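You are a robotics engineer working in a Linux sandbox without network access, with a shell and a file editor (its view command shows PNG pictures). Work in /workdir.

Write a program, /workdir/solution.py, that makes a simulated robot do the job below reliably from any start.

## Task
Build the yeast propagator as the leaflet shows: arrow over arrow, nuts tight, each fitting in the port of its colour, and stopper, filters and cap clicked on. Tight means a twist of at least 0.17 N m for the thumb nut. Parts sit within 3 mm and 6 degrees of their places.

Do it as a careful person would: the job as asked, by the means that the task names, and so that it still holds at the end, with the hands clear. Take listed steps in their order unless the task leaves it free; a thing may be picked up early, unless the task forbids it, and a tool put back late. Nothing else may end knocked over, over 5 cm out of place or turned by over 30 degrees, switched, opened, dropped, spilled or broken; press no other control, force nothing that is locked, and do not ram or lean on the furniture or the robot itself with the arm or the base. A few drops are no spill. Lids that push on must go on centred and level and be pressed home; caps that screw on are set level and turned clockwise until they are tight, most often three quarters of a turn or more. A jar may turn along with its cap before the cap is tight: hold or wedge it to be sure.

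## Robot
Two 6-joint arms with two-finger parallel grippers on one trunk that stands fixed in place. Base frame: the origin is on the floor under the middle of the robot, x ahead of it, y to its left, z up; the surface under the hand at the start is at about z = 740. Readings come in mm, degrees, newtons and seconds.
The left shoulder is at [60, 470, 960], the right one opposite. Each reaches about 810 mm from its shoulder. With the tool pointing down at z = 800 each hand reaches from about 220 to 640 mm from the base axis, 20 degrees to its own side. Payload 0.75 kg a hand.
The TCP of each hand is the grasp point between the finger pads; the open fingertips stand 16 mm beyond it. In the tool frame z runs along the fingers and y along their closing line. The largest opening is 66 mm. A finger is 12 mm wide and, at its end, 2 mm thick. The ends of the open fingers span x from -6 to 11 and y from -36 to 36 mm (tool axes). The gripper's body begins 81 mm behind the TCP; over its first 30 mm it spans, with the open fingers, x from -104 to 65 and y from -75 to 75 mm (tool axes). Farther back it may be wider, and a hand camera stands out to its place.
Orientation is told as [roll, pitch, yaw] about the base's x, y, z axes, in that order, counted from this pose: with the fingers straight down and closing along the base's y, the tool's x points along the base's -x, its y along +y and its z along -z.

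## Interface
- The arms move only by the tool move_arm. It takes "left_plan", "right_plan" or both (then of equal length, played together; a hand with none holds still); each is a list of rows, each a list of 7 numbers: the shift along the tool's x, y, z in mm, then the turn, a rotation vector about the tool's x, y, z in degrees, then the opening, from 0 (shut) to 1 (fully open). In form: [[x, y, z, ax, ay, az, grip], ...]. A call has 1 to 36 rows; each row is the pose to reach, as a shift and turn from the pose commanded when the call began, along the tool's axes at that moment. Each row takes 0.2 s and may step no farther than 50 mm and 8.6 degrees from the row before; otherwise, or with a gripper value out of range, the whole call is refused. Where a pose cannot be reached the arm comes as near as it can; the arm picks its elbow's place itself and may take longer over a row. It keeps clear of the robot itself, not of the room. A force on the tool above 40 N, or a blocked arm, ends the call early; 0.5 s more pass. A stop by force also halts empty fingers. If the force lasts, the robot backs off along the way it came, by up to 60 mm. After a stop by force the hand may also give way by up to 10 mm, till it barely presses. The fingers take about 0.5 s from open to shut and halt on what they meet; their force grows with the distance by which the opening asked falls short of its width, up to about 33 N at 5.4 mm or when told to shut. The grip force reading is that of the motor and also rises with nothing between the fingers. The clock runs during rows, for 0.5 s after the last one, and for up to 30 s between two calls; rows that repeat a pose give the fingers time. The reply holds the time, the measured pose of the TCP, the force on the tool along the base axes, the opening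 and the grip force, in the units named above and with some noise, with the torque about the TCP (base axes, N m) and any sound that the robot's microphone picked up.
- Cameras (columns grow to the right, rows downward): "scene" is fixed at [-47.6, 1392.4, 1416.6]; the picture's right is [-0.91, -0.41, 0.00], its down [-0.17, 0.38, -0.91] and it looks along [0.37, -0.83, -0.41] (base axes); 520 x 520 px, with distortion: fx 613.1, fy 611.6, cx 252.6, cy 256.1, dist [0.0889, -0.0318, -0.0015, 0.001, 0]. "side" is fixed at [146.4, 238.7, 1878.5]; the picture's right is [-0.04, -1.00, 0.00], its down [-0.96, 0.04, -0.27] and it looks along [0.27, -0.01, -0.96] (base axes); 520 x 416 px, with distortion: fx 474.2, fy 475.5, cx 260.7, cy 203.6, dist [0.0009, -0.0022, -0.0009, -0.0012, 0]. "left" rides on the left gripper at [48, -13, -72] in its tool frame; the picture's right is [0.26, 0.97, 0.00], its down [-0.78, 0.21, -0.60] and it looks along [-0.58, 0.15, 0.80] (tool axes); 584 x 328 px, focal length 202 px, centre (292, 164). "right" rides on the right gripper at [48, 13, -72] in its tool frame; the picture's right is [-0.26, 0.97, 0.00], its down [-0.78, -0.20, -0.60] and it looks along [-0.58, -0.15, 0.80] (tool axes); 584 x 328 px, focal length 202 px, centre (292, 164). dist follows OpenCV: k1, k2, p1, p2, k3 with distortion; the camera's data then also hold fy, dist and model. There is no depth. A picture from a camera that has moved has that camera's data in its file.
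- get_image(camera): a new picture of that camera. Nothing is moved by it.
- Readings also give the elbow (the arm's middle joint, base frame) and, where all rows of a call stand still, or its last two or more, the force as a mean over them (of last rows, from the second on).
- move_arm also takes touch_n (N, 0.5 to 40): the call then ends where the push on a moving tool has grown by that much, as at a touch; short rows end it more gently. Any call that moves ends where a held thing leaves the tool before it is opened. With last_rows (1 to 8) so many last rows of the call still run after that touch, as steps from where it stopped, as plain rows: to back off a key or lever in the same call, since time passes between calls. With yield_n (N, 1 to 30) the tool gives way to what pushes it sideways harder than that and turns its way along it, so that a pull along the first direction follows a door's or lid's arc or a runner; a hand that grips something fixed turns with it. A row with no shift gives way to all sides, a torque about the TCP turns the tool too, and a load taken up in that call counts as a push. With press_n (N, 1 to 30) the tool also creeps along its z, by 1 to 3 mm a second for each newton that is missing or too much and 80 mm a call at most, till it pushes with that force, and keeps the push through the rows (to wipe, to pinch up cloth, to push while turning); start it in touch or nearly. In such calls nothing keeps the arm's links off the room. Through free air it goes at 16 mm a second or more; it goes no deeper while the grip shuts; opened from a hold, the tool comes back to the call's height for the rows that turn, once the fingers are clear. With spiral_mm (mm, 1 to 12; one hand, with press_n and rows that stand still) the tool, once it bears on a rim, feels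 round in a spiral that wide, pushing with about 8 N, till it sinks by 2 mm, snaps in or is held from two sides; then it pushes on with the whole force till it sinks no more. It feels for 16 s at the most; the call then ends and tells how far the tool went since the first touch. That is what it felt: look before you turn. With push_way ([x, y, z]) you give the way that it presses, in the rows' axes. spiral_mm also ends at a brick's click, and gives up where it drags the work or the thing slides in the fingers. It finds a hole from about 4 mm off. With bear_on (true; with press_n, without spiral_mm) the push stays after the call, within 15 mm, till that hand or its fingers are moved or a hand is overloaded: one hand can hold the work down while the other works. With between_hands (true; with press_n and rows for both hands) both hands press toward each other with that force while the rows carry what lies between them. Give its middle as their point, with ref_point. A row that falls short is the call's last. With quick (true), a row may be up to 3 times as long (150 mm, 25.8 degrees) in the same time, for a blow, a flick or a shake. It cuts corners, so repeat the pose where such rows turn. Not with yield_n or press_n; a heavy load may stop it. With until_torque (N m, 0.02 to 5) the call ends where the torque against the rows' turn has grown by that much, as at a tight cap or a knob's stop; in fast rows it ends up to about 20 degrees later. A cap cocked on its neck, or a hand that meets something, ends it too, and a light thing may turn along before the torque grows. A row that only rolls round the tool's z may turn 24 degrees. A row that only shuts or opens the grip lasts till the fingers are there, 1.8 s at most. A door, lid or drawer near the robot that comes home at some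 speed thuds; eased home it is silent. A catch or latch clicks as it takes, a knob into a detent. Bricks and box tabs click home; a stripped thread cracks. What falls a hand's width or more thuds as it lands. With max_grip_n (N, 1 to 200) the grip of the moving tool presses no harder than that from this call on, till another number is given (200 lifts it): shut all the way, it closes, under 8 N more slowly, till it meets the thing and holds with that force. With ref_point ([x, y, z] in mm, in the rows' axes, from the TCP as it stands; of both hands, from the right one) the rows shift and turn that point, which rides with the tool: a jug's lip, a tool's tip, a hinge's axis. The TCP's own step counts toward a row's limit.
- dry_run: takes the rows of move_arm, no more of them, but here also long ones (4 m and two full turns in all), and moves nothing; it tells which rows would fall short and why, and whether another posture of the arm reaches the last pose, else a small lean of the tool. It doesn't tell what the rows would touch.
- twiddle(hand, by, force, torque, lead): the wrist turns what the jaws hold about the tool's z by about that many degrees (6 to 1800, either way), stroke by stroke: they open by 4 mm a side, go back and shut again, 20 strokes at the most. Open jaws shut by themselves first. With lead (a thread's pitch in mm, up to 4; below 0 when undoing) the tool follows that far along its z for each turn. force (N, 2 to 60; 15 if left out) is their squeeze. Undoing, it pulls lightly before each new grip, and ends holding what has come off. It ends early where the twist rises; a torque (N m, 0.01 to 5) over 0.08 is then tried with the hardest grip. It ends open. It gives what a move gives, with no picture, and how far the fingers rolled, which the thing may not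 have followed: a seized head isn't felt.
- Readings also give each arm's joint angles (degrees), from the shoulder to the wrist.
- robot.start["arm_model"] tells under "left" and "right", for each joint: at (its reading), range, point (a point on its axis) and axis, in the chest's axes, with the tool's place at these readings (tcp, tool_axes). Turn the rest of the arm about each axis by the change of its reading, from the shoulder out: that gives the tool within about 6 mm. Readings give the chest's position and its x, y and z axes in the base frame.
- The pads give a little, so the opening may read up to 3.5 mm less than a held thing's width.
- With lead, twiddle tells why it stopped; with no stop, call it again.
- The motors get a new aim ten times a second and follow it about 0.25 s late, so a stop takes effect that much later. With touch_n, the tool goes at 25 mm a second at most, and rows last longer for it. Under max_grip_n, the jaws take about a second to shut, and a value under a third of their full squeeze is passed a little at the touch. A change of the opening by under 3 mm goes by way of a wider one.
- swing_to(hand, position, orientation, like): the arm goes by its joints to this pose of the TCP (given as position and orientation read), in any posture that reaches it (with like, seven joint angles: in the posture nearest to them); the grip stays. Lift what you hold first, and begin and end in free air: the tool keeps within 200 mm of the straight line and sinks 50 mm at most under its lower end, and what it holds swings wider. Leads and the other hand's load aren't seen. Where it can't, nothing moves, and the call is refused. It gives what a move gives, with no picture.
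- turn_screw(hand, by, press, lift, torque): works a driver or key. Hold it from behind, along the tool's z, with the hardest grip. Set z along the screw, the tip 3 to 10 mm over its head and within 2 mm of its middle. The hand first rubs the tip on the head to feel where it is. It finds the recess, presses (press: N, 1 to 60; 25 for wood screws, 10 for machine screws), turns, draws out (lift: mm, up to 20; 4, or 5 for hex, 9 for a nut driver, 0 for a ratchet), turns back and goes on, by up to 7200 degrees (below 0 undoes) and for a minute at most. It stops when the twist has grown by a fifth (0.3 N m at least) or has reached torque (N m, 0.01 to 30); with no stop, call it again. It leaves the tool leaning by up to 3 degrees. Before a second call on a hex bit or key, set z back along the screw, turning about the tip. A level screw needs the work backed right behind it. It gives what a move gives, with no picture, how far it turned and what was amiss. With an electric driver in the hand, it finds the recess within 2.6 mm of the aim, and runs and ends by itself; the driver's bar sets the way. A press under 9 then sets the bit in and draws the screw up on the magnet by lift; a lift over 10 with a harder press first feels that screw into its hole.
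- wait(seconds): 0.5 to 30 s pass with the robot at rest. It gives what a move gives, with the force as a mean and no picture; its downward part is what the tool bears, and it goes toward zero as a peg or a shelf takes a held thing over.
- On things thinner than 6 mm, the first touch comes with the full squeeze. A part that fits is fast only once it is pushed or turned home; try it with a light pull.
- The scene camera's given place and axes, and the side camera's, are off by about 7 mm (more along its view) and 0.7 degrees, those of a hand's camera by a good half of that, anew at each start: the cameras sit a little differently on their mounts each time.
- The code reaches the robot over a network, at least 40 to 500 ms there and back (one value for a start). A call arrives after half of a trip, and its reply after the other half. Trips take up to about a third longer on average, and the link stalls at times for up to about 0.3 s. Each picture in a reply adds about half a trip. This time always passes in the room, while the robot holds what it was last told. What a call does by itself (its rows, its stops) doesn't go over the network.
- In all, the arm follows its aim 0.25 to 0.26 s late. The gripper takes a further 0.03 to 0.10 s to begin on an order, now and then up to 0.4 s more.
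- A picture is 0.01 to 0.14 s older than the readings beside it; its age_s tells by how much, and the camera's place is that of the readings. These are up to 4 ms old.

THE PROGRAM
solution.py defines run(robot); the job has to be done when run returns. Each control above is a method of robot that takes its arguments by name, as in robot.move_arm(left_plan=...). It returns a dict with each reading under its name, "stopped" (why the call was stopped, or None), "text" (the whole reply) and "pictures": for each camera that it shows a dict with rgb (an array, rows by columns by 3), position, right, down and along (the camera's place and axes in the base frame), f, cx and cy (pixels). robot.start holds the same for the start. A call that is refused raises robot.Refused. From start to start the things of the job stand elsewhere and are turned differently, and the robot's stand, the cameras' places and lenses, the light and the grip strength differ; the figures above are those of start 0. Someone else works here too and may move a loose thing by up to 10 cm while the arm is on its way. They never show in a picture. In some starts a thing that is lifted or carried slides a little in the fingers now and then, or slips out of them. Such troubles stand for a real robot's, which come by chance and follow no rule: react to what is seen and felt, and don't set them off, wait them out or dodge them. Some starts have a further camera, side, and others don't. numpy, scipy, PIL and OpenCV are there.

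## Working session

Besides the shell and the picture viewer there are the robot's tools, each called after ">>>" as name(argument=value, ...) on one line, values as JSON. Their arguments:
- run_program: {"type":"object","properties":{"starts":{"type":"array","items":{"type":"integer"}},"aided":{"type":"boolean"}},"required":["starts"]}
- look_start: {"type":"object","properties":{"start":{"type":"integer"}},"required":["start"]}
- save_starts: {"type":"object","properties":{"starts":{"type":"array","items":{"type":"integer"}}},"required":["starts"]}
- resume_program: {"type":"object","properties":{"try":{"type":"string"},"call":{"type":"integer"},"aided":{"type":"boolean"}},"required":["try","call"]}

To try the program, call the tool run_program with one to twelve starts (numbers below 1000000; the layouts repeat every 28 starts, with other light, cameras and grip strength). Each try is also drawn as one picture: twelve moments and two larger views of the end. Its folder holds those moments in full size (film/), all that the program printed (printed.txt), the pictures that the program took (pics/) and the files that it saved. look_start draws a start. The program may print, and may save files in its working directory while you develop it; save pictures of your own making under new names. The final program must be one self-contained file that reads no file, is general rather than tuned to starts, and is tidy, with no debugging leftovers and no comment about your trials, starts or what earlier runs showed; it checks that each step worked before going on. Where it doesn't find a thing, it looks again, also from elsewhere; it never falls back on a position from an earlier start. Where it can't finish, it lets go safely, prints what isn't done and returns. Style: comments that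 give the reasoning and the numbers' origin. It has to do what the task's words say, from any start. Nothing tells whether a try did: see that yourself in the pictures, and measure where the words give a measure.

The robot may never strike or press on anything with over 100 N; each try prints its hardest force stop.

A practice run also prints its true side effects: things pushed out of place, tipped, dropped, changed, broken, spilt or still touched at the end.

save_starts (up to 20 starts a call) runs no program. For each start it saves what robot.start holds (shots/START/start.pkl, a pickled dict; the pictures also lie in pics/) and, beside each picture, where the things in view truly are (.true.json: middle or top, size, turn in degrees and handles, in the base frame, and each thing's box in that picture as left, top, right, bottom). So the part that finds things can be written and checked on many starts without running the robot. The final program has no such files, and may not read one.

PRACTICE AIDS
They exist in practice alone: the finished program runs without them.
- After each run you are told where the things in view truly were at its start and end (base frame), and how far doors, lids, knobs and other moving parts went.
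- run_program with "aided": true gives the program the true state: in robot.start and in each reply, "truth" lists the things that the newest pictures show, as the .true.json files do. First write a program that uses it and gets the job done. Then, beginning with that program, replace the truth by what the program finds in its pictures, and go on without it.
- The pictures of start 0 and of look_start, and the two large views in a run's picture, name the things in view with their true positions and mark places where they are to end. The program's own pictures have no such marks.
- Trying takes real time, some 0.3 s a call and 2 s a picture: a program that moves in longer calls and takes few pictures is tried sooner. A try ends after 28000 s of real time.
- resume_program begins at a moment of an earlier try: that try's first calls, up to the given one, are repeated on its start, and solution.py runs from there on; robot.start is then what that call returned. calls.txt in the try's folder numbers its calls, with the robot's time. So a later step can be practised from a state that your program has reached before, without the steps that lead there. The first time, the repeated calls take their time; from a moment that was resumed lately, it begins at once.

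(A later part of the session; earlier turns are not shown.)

```bash
cd /workdir && ls && wc -l src/*.py && cat build.py && cat src/h_hands.py
```

```text
__pycache__
arm1.pkl
arm1.py
ba1.pkl
ba1.py
base.py
blobs0.py
build.py
cal.py
cl.py
core.py
dv.py
e1.py
e2.py
ed.py
ef.py
exp1.py
exp2.py
exp3.py
exp4.py
exp5.py
exp6.py
exp7.py
exp8.py
exp9.py
harness.py
jd.py
kin.py
lay.py
lg
pics
plan.py
prep.pkl
prof.py
res.sh
runs
shots
show.py
slide.py
solution.py
src
src_old1
src_old2
src_old3
start0
sumr.py
t1.py
t10.py
t11.py
t12.py
t13.py
t14.py
t15.py
t16.py
t17.py
t2.py
t20.py
t21.py
t22.py
t3.py
t30.py
t31.py
t32.py
t33.py
t34.py
t4.py
t5.py
t6.py
t7.py
t8.py
t9.py
tipv.py
tools.py
tube.py
tune.py
v
whole.py
   129 src/a_geometry.py
   154 src/b_shapes.py
   321 src/c_estimate.py
    62 src/d_eye.py
   299 src/e_find.py
   218 src/f_arm.py
   220 src/g_rig.py
   258 src/h_hands.py
   336 src/i_job.py
  1997 total
import glob,sys
def source(): return ''.join(open(f).read() for f in sorted(glob.glob('/workdir/src/[a-z]_*.py')))
def final(): return ''.join(l for l in source().splitlines(True) if '# DEBUG' not in l)
if __name__=='__main__':
    open('/workdir/core.py','w').write(source())
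    if 'final' in sys.argv: open('/workdir/solution.py','w').write(final())


# ---------------------------------------------------------------------------- handling parts

class Hold:
    """A way to hold an upright part: at a height on its axis, or on its rim at a radius, with the
    fingertips reaching depth beyond that point. width is the part's thickness there."""

    def __init__(self, height, depth, width, tilts, radius=0.0, rolling=False):
        self.height, self.depth, self.width, self.tilts, self.radius = height, depth, width, tilts, radius
        self.opening = width + 12
        # On the pads' middle line, or for rolling on the axis of the last joint.
        self.point = np.array([0 if rolling else 3.5 - 0.07 * depth, 0, 16 - depth])

    def tool(self, heading, tilt, side=1):
        """The tool's pose in the part's axes."""
        return hand(self.height * Z, heading, tilt) @ pose(side * self.radius * Y - self.point)


STEEP = (0, 10, 18, 25, 32)
FLAT = (40, 48)     # reach under the head plate, but are too flat to press a part home
HOLDS = {
    VESSEL: Hold(102, 18, 7, (0, 10), radius=65.5), CAGE: Hold(66, 16, 8, (0, 8, 15)),
    IMPELLER: Hold(23, 6.5, 18, (0, 8, 15)), GASKET: Hold(9, 6, 12, (0, 10), radius=63),
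    PLATE: Hold(20, 10, 28, STEEP), NUT: Hold(17, 8, 25, STEEP), STOPPER: Hold(20, 6, 17.2, STEEP),
    EXHAUST_FILTER: Hold(21, 8, 38, STEEP), AIR_FILTER: Hold(21, 8, 30, STEEP), CAP: Hold(13, 7, 16.4, STEEP),
    PROBE: Hold(115, 11, 17.8, STEEP[1:]), PIPE: Hold(113, 8, 17.8, STEEP[1:]), CONDENSER: Hold(62, 12, 26.4, STEEP[1:])}
# The grips by which a fitting gets from the rack to the left hand, by turns right and left. A head
# is too short for two good grips, so the hands first pass a slender fitting to and fro by its shaft.
CHAINS = {
    PROBE: (Hold(106, 6, 17.8, (75, 71)), Hold(32, 7, 12, (62,)), Hold(70, 7, 12, (75,)), Hold(115, 11, 17.8, (28,))),
    PIPE: (Hold(107.5, 5, 17.8, (73, 70)), Hold(30, 7, 6, (62,)), Hold(66, 7, 6, (75,)), Hold(113, 8, 17.8, (28,))),
    CONDENSER: (Hold(34, 10, 26.4, (72, 65)), Hold(62, 12, 26.4, (28,)))}


class Hands(Rig):
    """Picks parts up and puts them down, guided by the cameras."""

    def cost(self, arm, T, lift, width, points):
        """How awkward it is to come down to a tool pose from lift above it."""
        top = shifted(T, lift * Z)
        if not (arm.reaches(T) and arm.reaches(top)):
            return np.inf
        gap = min(self.clearance(arm, shifted(T, h * Z), width, points) for h in (0, 25))
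        (q, spare), (q_top, _) = arm.solve(T), arm.solve(top)
        # A straight elbow or wrist makes the arm imprecise.
        return (abs(wrap(heading_of(T) - arm.azimuth(T[:3, 3]))) / 40 + max(0, 9 - gap) ** 2 / 6
                + max(0, 45 - spare) ** 2 / 140 + max(0, 20 - min(abs(q[4]), abs(q_top[4]))) / 3)

    def choose(self, arm, thing, hold, lift, seat=None, drop=0, more_tilts=()):
        """The best tool pose in the part's axes for lifting it, and for bringing it down to a seat."""
        points = self.obstacles(arm, skip=[thing])
        headings = np.arange(-180, 180, 10)
        period = PERIODS.get(thing.shape, 10)
        options = []
        for tilt, side in itertools.product(hold.tilts + more_tilts, (1, -1) if hold.radius else (1,)):
            tools = [hold.tool(heading, tilt, side) for heading in headings]
            costs = np.array([self.cost(arm, thing.pose @ T, lift, hold.opening, points) for T in tools])
            if seat is not None and np.isfinite(costs).any():
                there = np.array([self.cost(arm, seat @ T, drop, hold.width + 8, points) for T in tools])
                costs += np.min([np.roll(there, k // 10) for k in range(0, 360, period)], 0)
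            penalty = abs(tilt - hold.tilts[0]) / 10
            options.append((costs.min() + penalty, tools[costs.argmin()]))
            if min(o[0] for o in options) < penalty + 1:
                break
        log('choose', arm.side, thing.name, [o[0] for o in options])  # DEBUG
        return min(options, key=lambda o: o[0])

    def close(self, arm, thing, hold):
        """Shuts the fingers, and hangs the part on the tool if they have met it."""
        arm.grip(0, rest=4)
        log('closed', arm.side, thing.name, arm.width, self.reply[arm.side + '_grasp_force'], 'at', carry(inverse(arm.pose) @ thing.pose, hold.height * Z) - hold.point)  # DEBUG
        if not hold.width - 4.5 < arm.width < hold.width + 1.5:
            raise Trouble(f'the fingers closed to {arm.width} mm on the {thing.name}')
        # The pads turn the part's axis square to their closing line and centre it between them.
        local = inverse(arm.pose) @ thing.pose
        point = carry(local, hold.height * Z)
        local = pose(turn=X * np.arcsin(local[1, 2]) / RAD * np.sign(local[2, 2])) @ shifted(local, -point)
        point[1] = np.sign(point[1]) * hold.radius
        pads = arm.pose @ pose(hold.point)
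        if thing.shape is VESSEL:   # it swings until its wall, 4 mm inside the flange, meets a fingertip
            local, point = spin(X, 10 * np.sign(point[1])) @ shifted(local, point - hold.point), hold.point
        thing.attach(arm.tool, spread(), arm.pose @ shifted(local, point))
        rim = hold.radius > 0
        thing.doubt(thing.about(pads, (2 if rim else 0.3, 1, 1 if rim else 0.3, 0.7, 0.5 if rim else 0.15, 0.7)))
        roll = np.diag(spread(yaw=5 * (thing.shape in PERIODS)))    # a round hub can roll between the pads
        thing.doubt(roll / 3)
        thing.play = np.hstack([thing.about(pads, (6 if rim else 0.5, 5, 2 if rim else 0.5, 3, 0.5, 4)), roll])
        arm.held, arm.hold, arm.firm = thing, hold, arm.width

    def take(self, arm, thing, hold, tool, lift):
        """Grips a part at a tool pose in its axes, and lifts it."""
        arm.opening = hold.opening
        for back in (45, 0):
            above = shifted(thing.pose @ tool @ pose(-back * Z), 25 * Z)
            self.travel(arm, above if arm.reaches(above) else self.raised(arm, above, above[2, 3]))
            if self.look([arm], thing) < MATCH:
                self.lose(thing.parent if thing.parent is self.parts['rack'] else thing)
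                raise Trouble(f'the {thing.name} is not where it was')
        arm.settle(thing.pose @ tool, 1.2, 1.2)
        self.close(arm, thing, hold)
        arm.move(shifted(arm.pose, lift * Z), 15)
        self.look([arm], thing)

    def meeting_place(self, thing):
        """A low place where both hands have room for all the grips of a fitting's chain."""
        def merit(place):
            gaps = [30, thing.shape.gaps(carry(inverse(place), points)).min()]
            for hold, (arm, heading) in zip(chain, itertools.cycle([(self.right, 90), (self.left, -90)])):
                for T in (place @ hold.tool(heading, hold.tilts[0]) @ pose(-back * Z) for back in (0, 50)):
                    gaps.append(self.clearance(arm, T, hold.opening, points) if arm.reaches(T, 30) else -99)
            return min(gaps) - norm(place[:3, 3] - best) / 20

        chain, points = CHAINS[thing.shape], self.surroundings(thing)
        best = np.array([340, 0, TABLE + 156 - chain[-2].height])
        return max((pose(best + by) for by in itertools.product((0, -40), (0, -40, -80), (0, 40, 80, 120))), key=merit)

    def hand_over(self, giver):
        """Passes a fitting on to the next grip of its chain. The hands face each other, since their
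        bodies would meet in any other pose."""
        thing, taker, chain = giver.held, self.other(giver), CHAINS[giver.held.shape]
        hold, grip = chain[chain.index(giver.hold) + 1], inverse(thing.local)
        goal = self.meeting_place(thing) @ spin(Z, (90 if giver is self.right else -90) - heading_of(grip)) @ grip
        log('meet', goal[:3, 3])  # DEBUG
        if norm((giver.pose - goal)[:3, 3]) > 15 or norm(turn_of(inverse(goal) @ giver.pose)) > 5:
            self.travel(giver, goal)
            giver.grip(0)       # rests the joints, which would otherwise creep on for some millimetres
            self.look([giver], thing)
        tool = hold.tool(heading_of(inverse(thing.local)) + 180, hold.tilts[0])
        for _ in range(6):      # keeps off the other fingers, should the part have slid in them
            if self.clearance(taker, thing.pose @ tool, hold.width, self.hull(giver)) < 3:
                tool = shifted(tool, 2 * Z)
        taker.opening, taker.passing = hold.opening, hold is not chain[-1]
        self.travel(taker, thing.pose @ tool @ pose(-32 * Z))
        self.look(self.both, thing)
        for _ in range(3):
            taker.settle(thing.pose @ tool, 1.6, 2.5)
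            self.look(self.both, thing)
            if norm((taker.pose - thing.pose @ tool)[:3, 3]) < 3:
                break
        self.close(taker, thing, hold)
        giver.held = None
        giver.grip(giver.hold.opening + 6)
        giver.move(giver.pose @ pose(-50 * Z), 20)
        self.look(self.both, thing)

    def watch(self, height):
        """Points the right camera at the stand from the side, to see a height above the table."""
        arm, centre = self.right, self.stand.pose[:3, 3]
        azimuth = arm.azimuth(centre)
        for away in range(160, 330, 10):
            T = hand(centre - polar(away, azimuth) + (height + 45) * Z, azimuth + 10, 50)
            if arm.reaches(T) and self.clearance(arm, T, OPEN, self.obstacles(arm)) > 40:
                break
        log('watch', away)  # DEBUG
        arm.opening = OPEN
        self.travel(arm, T)

    def turned_seat(self, arm, parent, seats, drop):
        """Of the poses in which the held part looks the same on one of the seats, the handiest."""
        thing, points = arm.held, self.obstacles(arm)
        seats = [seat @ spin(Z, yaw) for seat in seats for yaw in range(0, 360, PERIODS.get(thing.shape, 10))]
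        costs = [self.cost(arm, parent.pose @ seat @ inverse(thing.local), drop, arm.width + 8, points) for seat in seats]
        log('seat', thing.name, min(costs))  # DEBUG
        if min(costs) == np.inf:
            raise Trouble(f'the {arm.side} hand cannot bring the {thing.name} to its place')
        return seats[np.argmin(costs)]

    @staticmethod
    def over(arm, parent, seat, height):
        """The tool's pose that holds its part at a height over a seat."""
        return parent.pose @ shifted(seat, height * Z) @ inverse(arm.held.local)

    @staticmethod
    def offset(thing, parent, seat):
        """A part's pose relative to its seat."""
        return inverse(parent.pose @ seat) @ thing.pose

    def report(self, thing, parent, seat):  # DEBUG
        T = self.offset(thing, parent, seat); e = thing.effect(thing.pose[:3, 3]) - parent.effect(thing.pose[:3, 3])  # DEBUG
        log('OFFSET', thing.name, T[:3, 3], turn_of(T), 'sd', np.sqrt(np.diag(e @ self.world.cov @ e.T)), 'w', self.left.width)  # DEBUG

    def let_go(self, arm, parent, back):
        thing = arm.held
        arm.grip(HOLDS[thing.shape].width + 9, rest=2)
        thing.attach(parent, spread(1, 1, 1, 1))
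        arm.held = None
        arm.move(shifted(arm.pose, back * Z), 15)

    def recover(self):
        """After a trouble: notes what has slipped, and lifts the hands straight up out of the way."""
        self.call('wait', seconds=0.5)
        for arm in self.both:
            if arm.held and arm.width < arm.firm - 3:
                self.lose(arm.held)
                arm.held = None
            if not arm.held and not arm.opening:
                arm.grip(min(arm.width + 12, OPEN))
            self.rise(arm)

    def rise(self, arm):
        """Lifts a hand straight up until it is well clear, but not into the other hand."""
        start, points, other, path = arm.pose, self.obstacles(arm), self.hull(self.other(arm)), []
        gap = functools.partial(self.clearance, arm, width=arm.width, load=arm.held)
        for height in range(10, 140, 15):
            T = self.raised(arm, start, start[2, 3] + height)
            if gap(T, points=other) < min(15, gap(start, points=other) - 1):
                break
            path.append(T)
            if T[2, 3] > TABLE + 150 and gap(T, points=points) > 20:
                break
        if path:
            arm.follow(path, learn=False)

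    def persist(self, action, *arguments):
        """Does an action, and after a trouble goes on from the state that it has left."""
        for troubles in itertools.count():
            try:
                if troubles:
                    self.recover()
                return action(*arguments)
            except (Trouble, self.robot.Refused) as trouble:
                log('TROUBLE', repr(trouble))  # DEBUG
                if troubles == 5:
                    raise
                print(f'{trouble}; trying again')

    def free_spot(self, thing):
        """A place on the table, clear of other things, that both hands reach."""
        points = self.surroundings(thing)
        spots = np.mgrid[290:400:15, -30:170:15, TABLE:TABLE + 1].reshape(3, -1).T
        gaps = np.array([norm(points[:, :2] - spot[:2], axis=1).min() for spot in spots])
        far = np.max([norm(spots - self.left.shoulder, axis=1), norm(spots - self.right.shoulder, axis=1) - 60], 0)
        return pose(spots[(gaps.clip(0, 65) - far / 5).argmax()])

    def set_down(self, arm):
        """Stands the held part on the table where both hands reach it. A slender one is laid flat."""
        thing, table = arm.held, Frame(World(), None, np.eye(4), spread())
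        seats = [self.free_spot(thing)]
        if thing.shape in (PROBE, PIPE):
            flat = pose(footprint(thing.shape) * Z, 90 * Y) @ pose(-thing.shape.middle)
            seats = [seats[0] @ spin(Z, yaw) @ flat for yaw in range(0, 360, 30)]
        seat = self.turned_seat(arm, table, seats, 45)
        self.travel(arm, self.over(arm, table, seat, 25))
        self.look([arm], thing)
        arm.come_down(self.over(arm, table, seat, 6))
        arm.move(self.over(arm, table, seat, -1.5), 3, learn=False)
        self.let_go(arm, None, 45)
        thing.attach(None, spread(0, 1, 1, 0), placed(seat, (*thing.pose[:2, 3], seat[2, 3])))
        thing.play = spread(0, 3, 4, 0)
        self.look([arm], thing)

    def lower(self, arm):
        """The last resort: lowers the held part until it rests on whatever is below, and lets go."""
        height = carry(arm.held.pose, arm.held.shape.skin)[:, 2].min() - TABLE
        with contextlib.suppress(Trouble):      # the stop at the touch
            arm.move(shifted(arm.pose, -height * Z), 10, learn=False, touch_n=12)
        self.let_go(arm, None, 45)
```

```bash
cd /workdir && cat src/i_job.py
```

```text
# ---------------------------------------------------------------------------- the job

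class Step:
    """A part's seat on another part. mouth is the height over the seat at which the two first meet.
    At early the fingers can go no deeper, and the part slides the rest. pushes are the forces tried
    to send it home, fit is how far off the middle it may enter, top the height from which it comes."""

    def __init__(self, name, onto, at, mouth, yaw=0.0, early=0.0, pushes=(), fit=0.5, clicks=False, top=None):
        self.name, self.onto, self.seat, self.mouth = name, onto, pose(at, yaw * Z), mouth
        self.early, self.pushes, self.fit, self.clicks = early, pushes, fit, clicks
        self.drop = (top or mouth + 15) - early


# A nut slides 5.7 mm down its stud and meets the plate 6 turns (and mm) later. From there its
# twist rises by 0.01 N m a degree. The weakest grip slips at about 0.24 N m.
FREE_TURNS, SNUG, TIGHT, AMPLY_TIGHT = 5.5, 0.08, 0.17, 0.26
BODY = (Step('vessel', 'stand', 34 * Z, 11, fit=0.7, top=135),
        Step('baffle cage', 'stand', 39 * Z, 100, yaw=45, fit=1.0),
        Step('impeller 1', 'baffle cage', 12 * Z, 66, yaw=-15, early=16),
        Step('impeller 2', 'baffle cage', 40 * Z, 38, yaw=-15),
        Step('gasket', 'stand', 131 * Z, 12, early=4, fit=0.7),
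        Step('head plate', 'stand', 143.8 * Z, 16.5))
NUTS = tuple(Step(f'nut {k + 1}', 'stand', stud + 154.3 * Z, 5.7, pushes=(4,)) for k, stud in enumerate(STUDS))
SLIDES, CLICKS = dict(pushes=(5, 10), fit=0.7), dict(pushes=(8, 14, 20, 28), clicks=True)
FITTINGS = (Step('stopper', 'head plate', PORTS['black'] + 3 * Z, 11, **CLICKS),
            Step('sample pipe', 'head plate', PORTS['yellow'] - 84.5 * Z, 98, **SLIDES),
            Step('air pipe', 'head plate', PORTS['white'] - 84.5 * Z, 98, **SLIDES),
            Step('temperature probe', 'head plate', PORTS['green'] - 81.5 * Z, 95, **SLIDES),
            Step('oxygen probe', 'head plate', PORTS['blue'] - 81.5 * Z, 95, **SLIDES),
            Step('acidity probe', 'head plate', PORTS['red'] - 81.5 * Z, 95, **SLIDES),
            Step('condenser', 'head plate', 6 * Z, 22, **SLIDES),
            Step('cap', 'sample pipe', 120 * Z, 11, **CLICKS),
            Step('air filter', 'air pipe', 120 * Z, 11, **CLICKS),
            Step('exhaust filter', 'condenser', 72.4 * Z, 11, **CLICKS))
ROLLING, SWINGING = Hold(16, 9, 25, (0,), rolling=True), Hold(17, 8, 25, (20, 30))


class Job(Hands):
    """The leaflet's steps, each with its checks."""

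    def __init__(self, robot):
        super().__init__(robot)
        self.done, self.passed = [], None
        self.turns = {step.name: 0.0 for step in NUTS}
        self.idle = {step.name: [] for step in NUTS}    # what the twist reads while a nut runs freely

    def relays(self, thing, lift):
        """How either hand could take a part just to pass it on: cost, tool pose, arm and hold."""
        if thing.parent is self.parts['rack']:
            hold = CHAINS[thing.shape][0]
            return [(*self.choose(self.right, thing, hold, lift), self.right, hold)]
        hold, flat = HOLDS[thing.shape], FLAT if thing.shape.size < 40 else ()
        return [(*self.choose(arm, thing, hold, lift, self.free_spot(thing), 45, flat), arm, hold)
                for arm in self.both if thing.shape not in CHAINS]

    def fetch(self, step, aside):
        """Takes a part with the left hand so that it can go straight to its seat. If that is awkward,
        or it shall only go aside, either hand takes it in whatever way it can."""
        thing, left, right = self.parts[step.name], self.left, self.right
        hold = HOLDS[thing.shape]
        lift = RACK_TOP + 12 - thing.local[2, 3] if thing.parent is self.parts['rack'] else 45
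        seat = self.parts[step.onto].pose @ shifted(step.seat, step.early * Z)
        if norm(thing.middle - right.pose[:3, 3]) < 330 or thing.middle[1] < 100:
            self.park(right)
        options = [] if aside else [(*self.choose(left, thing, hold, lift, seat, step.drop), left, hold, False)]
        if aside or options[0][0] > (20 if thing is self.passed else 8):
            self.park(left)
            options += [(*relay, True) for relay in self.relays(thing, lift)]
        cost, tool, arm, hold, passing = min(options, key=lambda option: option[0] + 4 * option[4])
        if cost > 30:       # the gripper would stand some millimetres inside another thing
            raise Trouble(f'neither hand gets at the {thing.name}')
        arm.passing = passing
        self.take(arm, thing, hold, tool, lift)

    def pass_on(self, arm):
        thing = arm.held
        if thing.shape in CHAINS:
            self.hand_over(arm)
        else:
            self.set_down(arm)
        self.passed = thing

    def check_both(self, thing, parent):
        """Has both cameras measure the held part against the one that it goes onto."""
        if self.look(self.both, thing, parent, self.stand) < MATCH:
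            raise Trouble(f'the {thing.name} does not show in the fingers')

    def enter(self, step, seat):
        """Brings the held part just over the mouth and dips it in. The arm stops within about half a
        millimetre, so a part may land on the rim; then it is lifted and tried a little aside."""
        def inside(depth):
            """Whether the part is in by half of depth, and not just tipped with one side on the rim."""
            off = self.offset(thing, parent, seat)
            sole = carry(off, thing.shape.skin[thing.shape.skin[:, 2] < 1])
            return max(off[2, 3], sole[:, 2].max() - 1) < step.mouth - depth / 2

        def dips(depth):
            arm.hop(arm.nearby(self.over(arm, parent, aim, step.mouth - depth)))
            log('PECK' if depth < 5 else 'DIP', thing.name, touches, (thing.pose - parent.pose @ seat)[:2, 3], self.offset(thing, parent, seat)[2, 3] - step.mouth, 'lean', lean(self.offset(thing, parent, seat)), 'F', self.reply['left_wrist_force'][2])  # DEBUG
            # The readings alone do not tell if it has slid up in the fingers instead.
            return inside(depth) and self.look(self.both, thing) > MATCH and inside(depth)

        arm, thing, parent = self.left, self.parts[step.name], self.parts[step.onto]
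        self.travel(arm, self.over(arm, parent, seat, step.mouth + 25))
        self.watch(max(150, (parent.pose @ seat)[2, 3] + step.mouth + 10 - TABLE))
        self.check_both(thing, parent)
        for touches in range(20):
            if touches % 2 == 0:
                arm.come_down(self.over(arm, parent, seat, step.mouth + 6))
                self.check_both(thing, parent)
            aim = shifted(seat, polar(0.35 * max(touches - 1, 0) ** 0.5, 137.5 * touches))     # an even spiral
            arm.settle(self.over(arm, parent, aim, step.mouth + 2.5), step.fit, 1.5)
            if dips(4) and (step.mouth - step.early < 30 or dips(14)):
                return
        raise Trouble(f'the {thing.name} does not enter')

    def insert(self, step):
        """Lowers the held part onto its seat, presses it home and lets go."""
        arm, thing, parent = self.left, self.parts[step.name], self.parts[step.onto]
        seat = self.turned_seat(arm, parent, [shifted(step.seat, step.early * Z)], step.drop)
        seat, clicks = shifted(seat, -step.early * Z), self.clicks
        self.enter(step, seat)
        if step.pushes:
            arm.move(self.over(arm, parent, seat, -2), 8, learn=False)
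        else:       # a loose part goes down in hops that correct each other, so as to end in the middle
            start, end = self.offset(thing, parent, seat)[2, 3], step.early or -1.5
            for height in np.linspace(start, end, 2 + int((start - end) / 20))[1:]:
                arm.hop(arm.nearby(self.over(arm, parent, seat, height)), 0.5)
        for _ in range(4 * (thing.shape is VESSEL)):    # its play adds to that of all that sits in it
            self.report(thing, parent, seat)  # DEBUG
            if norm(self.offset(thing, parent, seat)[:2, 3]) > 0.7:
                arm.come_down(self.over(arm, parent, seat, -0.5))
        self.report(thing, parent, seat)  # DEBUG
        for force in step.pushes:
            home = self.clicks > clicks if step.clicks else self.offset(thing, parent, seat)[2, 3] < 2
            if home and thing.shape is not NUT:
                break
            arm.press(force, thing.pose[:3, 3])
            self.report(thing, parent, seat)  # DEBUG
        self.let_go(arm, parent, 40)
        self.check_seat(thing, parent, seat)
        if step.clicks and self.clicks == clicks:
            raise Trouble(f'the {thing.name} has not clicked')
        self.done.append(step.name)

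    def check_seat(self, thing, parent, seat):
        """Looks whether a part that has been let go sits in its place, from farther off if need be."""
        for play in (spread(2, 3, 2, 5), spread(6, 8, 3, 15), spread(6, 8, 3, 15)):
            thing.attach(parent, spread(0.5, 2, 1, 1.5), parent.pose @ seat)
            thing.play = play
            share = self.look(self.both, thing)
            self.report(thing, parent, seat)  # DEBUG
            off, thing.play = self.offset(thing, parent, seat), spread(1, 0, 1, 1)
            if share > MATCH and norm(off[:3, 3]) < 3 and lean(off) < 4:
                return
            self.left.move(self.raised(self.left, self.left.pose, self.left.pose[2, 3] + 20))
        if share < MATCH:
            self.lose(thing)
        raise Trouble(f'the {thing.name} does not sit in its place')

    def mount(self, step, aside=False):
        """Gets a part onto its seat, or only aside to a free spot, from wherever it is now."""
        thing, parent = self.parts[step.name], self.parts[step.onto]
        for _ in range(10):
            lost = [t for t in (self.stand, thing.parent, thing) if isinstance(t, Thing) and t not in self.world.things]
            if step.name in self.done or aside and thing is self.passed:
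                return
            if thing in lost[:1]:
                self.search(thing, [(parent, step.seat)] + self.slots.get(thing, []))
                if thing.parent is parent and not step.clicks and abs(self.offset(thing, parent, step.seat)[2, 3]) < 3:
                    self.done.append(step.name)
            elif lost:
                self.search(lost[0])
            elif thing is self.right.held:
                self.pass_on(self.right)
            elif thing is self.left.held and self.left.passing:
                self.pass_on(self.left)
            elif thing is self.left.held:
                self.insert(step)
            else:
                self.fetch(step, aside)
            keep(self, step.name)  # DEBUG
        raise Trouble(f'the {thing.name} does not get to the left hand')

    def boxed_in(self):
        """Plays the job through in the mind, to see which small parts the rest would bar the way to."""
        if self.done: return []  # DEBUG
        state, steps = self.world.state(), []
        for step in BODY + NUTS + FITTINGS:
            thing, parent = self.parts[step.name], self.parts[step.onto]
            if thing.parent is None and thing.shape.size < 40 and min(way[0] for way in self.relays(thing, 45)) > 9:
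                steps.append(step)
            thing.attach(parent, spread(), parent.pose @ step.seat)
        self.world.restore(state)
        return steps

    # ------------------------------------------------------------------------ the nuts

    def stroke(self, nut):
        """Tool poses, 5 degrees apart, of the widest clockwise stroke round a nut."""
        arm, points, runs = self.left, self.obstacles(self.left, skip=[nut]), []
        upright = placed(nut.parent.pose, nut.pose[:3, 3])
        middle = arm.azimuth(nut.middle) - turn_of(upright)[2]
        for hold, span in ((ROLLING, 150), (SWINGING, 80)):
            for tilt in hold.tilts:
                tools = [upright @ hold.tool(middle - k, tilt) for k in range(-span, span + 1, 5)]
                runs += [list(run) for fits, run in itertools.groupby(
                    tools, lambda T: arm.reaches(T, 18) and self.clearance(arm, T, hold.opening, points) > 3) if fits]
        if max(map(len, runs), default=0) < 8:
            raise Trouble(f'the hand has no room to turn {nut.name}')
        return max(runs, key=len)

    def reach_nut(self, nut):
        """Brings the open fingers round a nut, to the start of a stroke. Gives the stroke."""
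        arm = self.left
        arm.opening = SWINGING.opening
        self.travel(arm, shifted(self.stroke(nut)[0], 25 * Z))
        if self.look([arm], nut, self.stand) < MATCH:
            raise Trouble(f'{nut.name} does not show on its stud')
        self.report(nut, self.stand, placed(nut.local, (*nut.local[:2, 3], 149)))  # DEBUG
        tools = self.stroke(nut)
        arm.settle(tools[0], 1.0, 1.5)
        return tools

    def turn(self, path):
        """Turns the gripped nut along a path of the tool. Gives the twist that the wrist reads."""
        arm = self.left
        torque = arm.follow(path, learn=False, rest=2, quick=True)['left_wrist_torque']
        # Only the part about the tool's own axis is free of the large joints' friction.
        return np.dot(torque, arm.pose[:3, 2]) / arm.pose[2, 2]

    def run_down(self, step):
        """Spins a nut down its stud until it is half a turn short of the plate."""
        arm, nut = self.left, self.parts[step.name]
        self.park(self.right)
        tools, height = self.reach_nut(nut), nut.local[2, 3]
        skip = 4 if len(tools) > 40 else 3
        log('stroke', nut.name, len(tools) * 5, lean(tools[0]))  # DEBUG
        while (count := min(len(tools) - 1, round((FREE_TURNS - self.turns[nut.name]) * 72))) > 0:
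            picks = np.linspace(0, count, count // skip + 2).round().astype(int)
            sunk = height - nut.local[2, 3]
            arm.grip(0)
            self.turns[nut.name] += count / 72
            nut.local = shifted(nut.local, -count / 72 * Z)
            # The hand aims 1.5 mm low, since the thread only takes under a light push.
            self.idle[nut.name].append(self.turn([shifted(tools[k], -(sunk + k / 72 + 1.5) * Z) for k in picks[1:]]))
            arm.grip(SWINGING.opening, rest=2)
            if count == len(tools) - 1:
                arm.follow([shifted(tools[k], -(sunk + count / 72) * Z) for k in picks[-2::-1]], learn=False, quick=True)
        log('idle', np.array(self.idle[nut.name]))  # DEBUG
        arm.move(shifted(arm.pose, 25 * Z), 15)

    def tighten(self, step, wanted):
        """Turns a nut, a little at a time, until it resists with the wanted twist or the fingers keep
        slipping beyond the twist that counts as tight. Gives the angle that this took."""
        arm, nut = self.left, self.parts[step.name]
        tools, idle = self.reach_nut(nut), np.median(self.idle[nut.name])
        twists, pace = [], 3 if wanted < TIGHT else 2
        while True:
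            arm.grip(0, rest=4)
            start = arm.pose - tools[0]
            for k in range(pace, len(tools), pace):
                twists.append(self.turn([tools[k]]) - idle)
                # A stroke's first reading is spoilt by the joints' friction, which has just changed sides.
                held = k > pace and (twists[-1] > wanted or sum(twist > TIGHT for twist in twists[-8:]) >= 4)
                # Slipping fingers roll along the nut, and would drag the stand with them.
                if held or norm((arm.pose - tools[k] - start)[:2, 3]) > 3.5:
                    break
            arm.grip(SWINGING.opening, rest=2)
            if held or len(twists) * pace * 5 > 2500:
                break
            arm.follow(tools[k::-3] + tools[:1], learn=False, quick=True)
        log('TIGHTEN', nut.name, wanted, np.round(100 * np.array(twists)).astype(int))  # DEBUG
        arm.move(shifted(arm.pose, 25 * Z), 15)
        if not held:
            raise Trouble(f'{nut.name} does not get tight')
        return len(twists) * pace * 5

    def fasten(self):
        """Puts the nuts on and tightens them by turns, since one alone would lever the plate up."""
        for step in NUTS:
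            self.persist(self.mount, step)
            if self.turns[step.name] < FREE_TURNS - 0.01:
                self.persist(self.run_down, step)
                keep(self, 'run down')  # DEBUG
        for wanted in (SNUG, AMPLY_TIGHT):
            for step in NUTS:
                self.persist(self.tighten, step, wanted)
        # One nut may take the load off another, so it goes round until none of them gives any more.
        for _ in range(3):
            if max([self.persist(self.tighten, step, AMPLY_TIGHT) for step in NUTS]) <= 70:
                self.done.append('tightening')
                keep(self, 'tight')  # DEBUG
                return
        raise Trouble('the nuts do not stay tight')

    def build(self):
        for name, _ in LOOSE:
            if name not in self.done and self.parts[name] not in self.world.things:
                self.persist(self.search, self.parts[name])
        for step in self.boxed_in():
            self.persist(self.mount, step, True)
        for step in BODY:
            self.persist(self.mount, step)
        hidden = [self.parts[step.name] for step in BODY[1:4]]      # under the plate from now on
        self.world.things = [t for t in self.world.things if t not in hidden]
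        if 'tightening' not in self.done:
            self.fasten()
        for step in FITTINGS:
            self.persist(self.mount, step)
        self.park(self.right)
        self.park(self.left)

    def give_up(self, trouble):
        """Puts down what the hands hold, takes them out of the way and tells what is left to do."""
        for arm, action in itertools.product(self.both, (self.set_down, self.lower, self.park)):
            try:
                if arm.held or action == self.park:
                    self.persist(action, arm)
            except (Trouble, self.robot.Refused) as further:
                print(f'While clearing up: {further}')
        steps = [step.name for step in BODY + NUTS] + ['tightening'] + [step.name for step in FITTINGS]
        print(f'Stopped, since {trouble}. Not done:', ', '.join(name for name in steps if name not in self.done))


def run(robot):
    job = Job(robot)
    try:
        job.persist(job.survey)
        keep(job, 'survey')  # DEBUG
        job.build()
        print('The propagator is built.')
    except (Trouble, robot.Refused) as trouble:
        job.give_up(trouble)
```

```bash
cd /workdir && cat src/a_geometry.py src/b_shapes.py src/d_eye.py
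```

```text
"""Builds the yeast propagator of the leaflet with two soft arms and their hand cameras.

The arms' readings are off by several degrees, while the fits leave half a millimetre. So the
program first calibrates each arm against the parts themselves, and then keeps one estimate of
arms and parts that every further picture refines. Lengths are in mm, angles in degrees.
"""
import contextlib
import copy
import functools
import itertools

import cv2
import numpy as np
from scipy.optimize import nnls
from scipy.spatial import ConvexHull
from scipy.spatial.transform import Rotation

TABLE = 740.0
RAD = np.pi / 180
X, Y, Z = np.eye(3)
norm = np.linalg.norm
log = keep = lambda *a: None  # DEBUG


class Trouble(Exception):
    """A step did not work out; the text tells how."""


# ---------------------------------------------------------------------------- poses

def pose(at=(0, 0, 0), turn=(0, 0, 0)):
    """A 4 x 4 pose from a place and a rotation vector."""
    T = np.eye(4)
    T[:3, :3] = cv2.Rodrigues(np.asarray(turn, float) * RAD)[0]
    T[:3, 3] = at
    return T


def spin(axis, angle):
    return pose(turn=axis * angle)


def inverse(T):
    out = np.eye(4)
    out[:3, :3] = T[:3, :3].T
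    out[:3, 3] = -T[:3, 3] @ T[:3, :3]
    return out


def carry(T, points):
    return np.asarray(points, float) @ T[:3, :3].T + T[:3, 3]


def turn_of(T):
    return Rotation.from_matrix(T[:3, :3]).as_rotvec(degrees=True)


def placed(T, at):
    out = T.copy()
    out[:3, 3] = at
    return out


def shifted(T, by):
    return placed(T, T[:3, 3] + by)


def bearing(v):
    return np.arctan2(v[1], v[0]) / RAD


def polar(radius, angle, z=0.0):
    angle = np.asarray(angle, float) * RAD
    return np.stack(np.broadcast_arrays(radius * np.cos(angle), radius * np.sin(angle), z), -1)


def wrap(angle, period=360):
    return (angle + period / 2) % period - period / 2


def lean(T):
    """Angle between a pose's z axis and the vertical."""
    return np.arccos(np.clip(T[2, 2], -1, 1)) / RAD


# ---------------------------------------------------------------------------- kinematics

DOWN = spin(Y, 180)                    # the tool's orientation that reads [0, 0, 0]
UPPER_ARM = np.array([59.55, 0, 300])  # link lengths, from the joints' places in arm_model
FOREARM = 300.0
HAND = 199.8
LOWEST = np.array([-170, -101, 5, -170, -101, -168.])    # the joints' ranges, less a margin
HIGHEST = np.array([170, 67.5, 175, 170, 122, 168.])


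def hand(at, heading, tilt=0.0):
    """A tool pose with a level closing line. The fingers lean by tilt towards the heading."""
    return pose(at, Z * heading) @ spin(Y, -tilt) @ DOWN


def heading_of(T):
    return wrap(bearing(T[:3, 1]) - 90)


def forward(q):
    """Tool pose, joint axes and points on them for joint angles q, seen from the shoulder."""
    T, axes, points = np.eye(4), [], []
    links = (0 * Z, UPPER_ARM, FOREARM * Z, 0 * Z, 0 * Z, 0 * Z)
    for axis, angle, link in zip((Z, Y, Y, Z, Y, Z), q, (0 * Z,) + links):
        T = T @ pose(link, axis * angle)
        axes.append(T[:3, :3] @ axis)
        points.append(T[:3, 3])
    return T @ pose(HAND * Z), np.array(axes), np.array(points)


def backward(T, roll=0.0):
    """Joint angles for a tool pose seen from the shoulder, and the reach that is left over. Of the
    wrist's two postures it takes the one whose forearm roll is nearer to roll."""
    wrist = T[:3, 3] - HAND * T[:3, 2]
    upper, far = norm(UPPER_ARM), norm(wrist)
    crook = np.arctan2(UPPER_ARM[0], UPPER_ARM[2])
    bend = np.arccos(np.clip((far ** 2 - upper ** 2 - FOREARM ** 2) / (2 * upper * FOREARM), -1, 1))
    shoulder = (np.arctan2(norm(wrist[:2]), wrist[2]) - crook
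                - np.arctan2(FOREARM * np.sin(bend), upper + FOREARM * np.cos(bend)))
    q = [bearing(wrist), shoulder / RAD, (bend + crook) / RAD]
    rest = inverse(spin(Z, q[0]) @ spin(Y, q[1] + q[2])) @ T
    side = 1 if rest[:3, 2] @ polar(1, roll) >= 0 else -1
    q += [bearing(side * rest[:2, 2]), side * lean(rest), bearing(side * rest[2, :2] * (-1, 1))]
    return np.array(q), upper + FOREARM - far


# ---------------------------------------------------------------------------- shapes

def tube(radius, low, high, edges='', bore=0.0, at=(0, 0)):
    """An upright tube. Edges that show in pictures: top, bottom, inner top, inner foot, sides."""
    return (at[0], at[1], bore, radius, low, high), edges


def block(low, high, turn=0.0):
    return carry(spin(Z, turn), list(itertools.product(*zip(low, high))))


def around(make, count):
    """What make(angle) gives, for count equal angles."""
    return [item for k in range(count) for item in make(360 * k / count)]


def arrow(z):
    corners = [(-90.3, 0, z), (-75.3, 9, z), (-75.3, -9, z)]
    return list(itertools.combinations(corners, 2))


class Shape:
    """Tubes and convex blocks that hide what lies behind them, and edges to fit to pictures."""
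    GAP = 0.75      # spacing of the points on the edges

    def __init__(self, tubes=(), blocks=(), lines=(), clear=False):
        self.tubes = np.array([t for t, _ in tubes], float).reshape(-1, 6)
        self.planes = [np.unique(ConvexHull(b).equations.round(5), axis=0) for b in blocks]
        self.clear = clear
        rows = []       # point, tangent, count along the edge, signed radius on a side, edge number
        for (x, y, bore, radius, low, high), edges in tubes:
            centre = np.array([x, y, 0])
            for mark, r, z in (('t', radius, high), ('b', radius, low), ('i', bore, high), ('f', bore, low)):
                if mark in edges:
                    a = np.linspace(0, 360, int(2 * np.pi * r / self.GAP), endpoint=False)
                    self._edge(rows, centre + polar(r, a, z), polar(1, a + 90))
            for r in (radius, -radius) if 's' in edges else ():
                self._edge(rows, self._between(centre + low * Z, centre + high * Z), Z, r)
        for a, b in np.array(lines, float).reshape(-1, 2, 3):
            self._edge(rows, self._between(a, b), (b - a) / norm(b - a))
        self.edges = np.vstack(rows) if rows else np.zeros((0, 9))
        skin = [np.array([x, y, 0]) + polar(radius, np.linspace(0, 360, 8 + int(radius * 1.3)), z)
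                for x, y, _, radius, low, high in self.tubes
                for z in np.linspace(low, high, 2 + int((high - low) / 8))]
        for b in blocks:
            hull = ConvexHull(b)
            skin += [np.linspace(b[i], b[j], 2 + int(norm(b[i] - b[j]) / 6))
                     for face in hull.simplices for i, j in itertools.combinations(face, 2)]
        self.skin = np.unique(np.vstack(skin + [self.edges[::8, :3]]).round(1), axis=0)
        self.middle = (self.skin.min(0) + self.skin.max(0)) / 2
        self.size = norm(self.skin - self.middle, axis=1).max()

    def _between(self, a, b):
        """Points along a straight edge, short of its corners."""
        step = (b - a) / norm(b - a)
        return a + np.arange(1, norm(b - a) - 0.99, self.GAP)[:, None] * step

    @staticmethod
    def _edge(rows, points, tangent, side=0.0):
        part = np.zeros((len(points), 9))
        part[:, :3], part[:, 3:6], part[:, 6] = points, tangent, np.arange(len(points))
        part[:, 7:] = side, len(rows)
        rows.append(part)

    def outline(self, eye, gap):
        """Edge points about gap apart, as seen from eye, with their tangents and edge numbers."""
        rows = self.edges[self.edges[:, 6] % max(1, round(gap / self.GAP)) == 0]
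        away = eye[:2] - rows[:, :2]
        far = norm(away, axis=1) + 1e-9
        angle = np.arctan2(away[:, 1], away[:, 0]) + np.arccos(np.clip(rows[:, 7] / far, -1, 1))
        points = rows[:, :3] + polar(rows[:, 7], angle / RAD)
        keep = far > 1.5 * abs(rows[:, 7])
        return points[keep], rows[keep, 3:6], rows[keep, 8]

    def hides(self, eye, points, margin):
        """Which points lie behind the shape, grown by margin, as seen from eye."""
        rays = points - eye
        hidden = np.zeros(len(points), bool)
        if len(self.tubes):
            x, y, bore, radius, low, high = self.tubes[:1 if self.clear else None].T
            rise = rays[:, 2:] + 1e-9
            ends = np.clip([(low - margin - eye[2]) / rise, (high + margin - eye[2]) / rise], 0, 1)
            first, last = ends.min(0), ends.max(0)
            x, y = eye[0] - x, eye[1] - y
            a = (rays[:, :2] ** 2).sum(1, keepdims=True) + 1e-9
            b = rays[:, :1] * x + rays[:, 1:2] * y
            nearest, at_first, at_last = (a * t * t + 2 * b * t + x * x + y * y
                                          for t in (np.clip(-b / a, first, last), first, last))
            in_bore = (bore > 0) & (np.maximum(at_first, at_last) < (bore - margin) ** 2)
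            hidden |= ((last > first) & (nearest < (radius + margin) ** 2) & ~in_bore).any(1)
        for planes in self.planes:
            rate = rays @ planes[:, :3].T + 1e-12
            cross = (margin - planes[:, :3] @ eye - planes[:, 3]) / rate
            hidden |= (np.where(rate < 0, cross, 0).max(1).clip(0)
                       < np.where(rate > 0, cross, 1).min(1).clip(None, 1))
        return hidden

    def gaps(self, points):
        """Distances of points from the shape, too small rather than too large."""
        gaps = [(points @ p[:, :3].T + p[:, 3]).max(1) for p in self.planes]
        for x, y, bore, radius, low, high in self.tubes:
            r, z = norm(points[:, :2] - (x, y), axis=1), points[:, 2]
            gaps.append(np.max([r - radius, bore - r, z - high, low - z], axis=0))
        return np.min(gaps, axis=0)


# All sizes are measured in close-ups. Each part's origin is the middle of its lowest face; the x
# axes of stand and head plate point away from their arrows.
STUDS = polar(83.1, [0, 125, -125])
PORTS = {colour: polar(43.1, angle) for colour, angle in dict(
    red=30, white=90, black=150, yellow=-150, green=-90, blue=-30).items()}
SLOT_PITCH = 46.0
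RACK_TOP = 108.0

STAND = Shape([tube(100, 0, 32, 'tb'), tube(96, 32, 34), tube(72, 35.5, 45, 'tbf', bore=65.6)]
              + [tube(5, 36, 139.5, 's', at=s) for s in STUDS]
              + [tube(2.9, 139.5, 160, 's', at=s) for s in STUDS], lines=arrow(35.7))
VESSEL = Shape([tube(65, 0, 5, 'b'), tube(65, 5, 100, 'fs', bore=62), tube(69, 100, 105, 'i', bore=62)], clear=True)
CAGE = Shape([tube(60, 0, 4, 'ti', bore=52), tube(7.5, 0, 12), tube(4, 12, 76, 's')],
             around(lambda a: [block((52, -1, 4), (60, 1, 85), a)], 4),
             around(lambda a: [carry(spin(Z, a), [(9, y, 4), (51, y, 4)]) for y in (-3.7, 3.7)]
                    + [carry(spin(Z, a), [(60, 0, 10), (60, 0, 85)])], 4))
IMPELLER = Shape([tube(9, 0, 28, 'ti', bore=4.5)], around(lambda a: [block((9, -1, 0), (25.7, 1, 12), a)], 6),
                 around(lambda a: [carry(spin(Z, a), [(10, y, 12), (25.7, y, 12)]) for y in (-1, 1)]
                        + [carry(spin(Z, a), [(25.7, 0, 4), (25.7, 0, 12)])], 6))
GASKET = Shape([tube(61.5, 0, 8, 'f', bore=57), tube(69, 8, 12, 'ti', bore=57)])
PLATE = Shape([tube(96, 0, 6.2, 'tb'), tube(14, 6.2, 28, 'ts', bore=8.2)]
              + [tube(11.4, 6.2, 14, 'tb', bore=6, at=p) for p in PORTS.values()]
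              + [tube(3.5, 6, 6.2, 't', at=s) for s in STUDS], lines=arrow(6.2))
NUT = Shape([tube(7.5, 0, 10, 'sb'), tube(12.5, 10, 24.2, 'tbs')])
PROBE = Shape([tube(6, 0, 95, 's'), tube(8.9, 95, 125, 'ts'), tube(5, 125, 135, 'ts')])
PIPE = Shape([tube(3, 0, 80, 's'), tube(6, 86, 98), tube(8.9, 98, 120, 'ts'), tube(4, 120, 131, 'ts')])
CONDENSER = Shape([tube(8, 0, 22, 's'), tube(13.2, 22, 66, 's'), tube(13, 66, 72.4, 'tb'), tube(4, 72.4, 83, 'ts')])
STOPPER = Shape([tube(5.7, 0, 11, 's'), tube(8.6, 11, 25.8, 'tbs')])
EXHAUST_FILTER = Shape([tube(8.8, 0, 18, 's'), tube(19, 18, 24, 'tbs'), tube(3.5, 26, 33.3, 'ts')])
AIR_FILTER = Shape([tube(8.8, 0, 18, 's'), tube(15, 18, 24, 'tbs'), tube(3.3, 26, 33.3, 's')])
CAP = Shape([tube(8.05, 0, 18.5, 'tbs'), tube(6.9, 18.5, 19.9, 't')])
RACK = Shape(blocks=[block((-27, -18, 96), (257, 18, RACK_TOP)), block((-27, -33, 0), (257, 33, 6))]
             + [block((x, -18, 6), (x + 5, 18, 96)) for x in (-27, 252)])
PERIODS = {PLATE: 360, CAGE: 90, IMPELLER: 60}      # the turn after which a part looks the same

# The gripper in the tool's axes. A finger is a wedge whose inner face is y = 0 at its tip.
FINGER = [np.array([(x, y, z) for xs, ys, z in (((-1.3, 8.4), (0, 2), 16), ((-22, 21), (5, 27), -46))
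                    for x in xs for y in ys]), block((-24, 5, -81), (32, 42, -46))]
FINGERS = {side: Shape(blocks=[b * (1, side, 1) for b in FINGER]) for side in (1, -1)}
PALM = Shape(blocks=[block((-28, -75, -115), (32, 75, -78)), block((-30, -32, -240), (30, 32, -115)),
                     block((-111, -22, -138), (-28, 22, -90))])
LENS = Shape(blocks=[block((32, -32, -111), (68, 32, -64))])
OPEN = 65.9
# The outline of the open fingers, as the hand's own camera sees it.
FINGERTIPS = Shape(lines=[(np.array(line) + OPEN / 2 * Y) * (1, side, 1) for side in (1, -1) for line in (
    [(8.38, 1.95, 16), (14.47, 15.06, -14)], [(-1.31, 0, 16), (-11.87, 2.88, -14)], [(-1.31, 0, 16), (8.38, 0, 16)])])


# ---------------------------------------------------------------------------- an arm's readings

class Limb:
    """Where an arm truly is: its readings, corrected by what the pictures have taught."""
    SLACK = spread(0.06, 0.06, 0.3, 0.3)    # what joint offsets and camera mount leave unexplained

    def __init__(self, world, side, start):
        self.world, self.side = world, side
        sign = 1 if side == 'left' else -1
        self.signs = np.array([-sign, 1, 0, 1, -sign, 1, -sign])    # of the seven joint readings
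        self.shoulder = np.array(start['chest position']).round() + start['arm_model'][side]['point'][1]
        self.base = Frame(world, None, pose(self.shoulder), spread(0.1, 0.1, 2, 2))
        self.chain = Chain(world, self.base, (1.5, 1.5, 1.5, 4, 4, 5))
        self.tool = Frame(world, self.chain, np.eye(4), self.SLACK)
        # The camera's given place, less a small offset of its own, is a reading of the tool's pose.
        read, seen = self.reading(start), self.camera_reading(start['pictures'][side])
        self.mount = placed(inverse(read) @ seen, (48.35, -12.8 * sign, -72.4))
        self.camera_offset = (seen - read @ self.mount)[:3, 3]
        self.camera = Frame(world, self.tool, self.mount, spread(0.4, 0.4, 2.5, 6))
        self.tips = Thing(world, 'fingertips', FINGERTIPS, self.tool, np.eye(4), spread(0.05, 0.05, 0.1, 0.2))
        self.gains = np.ones(3)
        self.note(start)
        world.arms.append(self)

    def reading(self, reply):
        T = pose(reply[self.side + '_position'])
        T[:3, :3] = Rotation.from_euler('xyz', reply[self.side + '_orientation'], degrees=True).as_matrix()
        return T @ DOWN

    @staticmethod
    def camera_reading(picture):
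        u, _, v = np.linalg.svd(np.transpose([picture['right'], picture['down'], picture['along']]))
        T = pose(picture['position'])
        T[:3, :3] = u @ v
        return T

    def joints(self, reading, roll):
        return backward(shifted(reading, -self.shoulder), roll)[0]

    def note(self, reply):
        roll = reply[self.side + '_joint angles'][4] * self.signs[4]
        self.read(self.joints(self.reading(reply), roll), reply[self.side + '_grip_width'])

    def read(self, q, width):
        """Takes new readings. What was learnt about the slack fades as the joints turn."""
        keep = np.exp(-max(0, norm(q - self.chain.q) - 0.1) / 25)
        self.tool.local = pose(keep * self.tool.local[:3, 3], keep * turn_of(self.tool.local))
        self.tool.doubt(self.SLACK * np.sqrt(1 - keep ** 2), keep)
        self.chain.read(q)
        self.width = width

    def view(self, picture):
        reading = shifted(self.camera_reading(picture), -self.camera_offset) @ inverse(self.mount)
        self.read(self.joints(reading, self.chain.q[3]), self.width)
        return View(self, picture)

    @staticmethod
    def gripper(T, width):
        """The gripper's solids at tool pose T."""
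        return [(PALM, T)] + [(FINGERS[s], T @ pose(s * width / 2 * Y)) for s in FINGERS]
```

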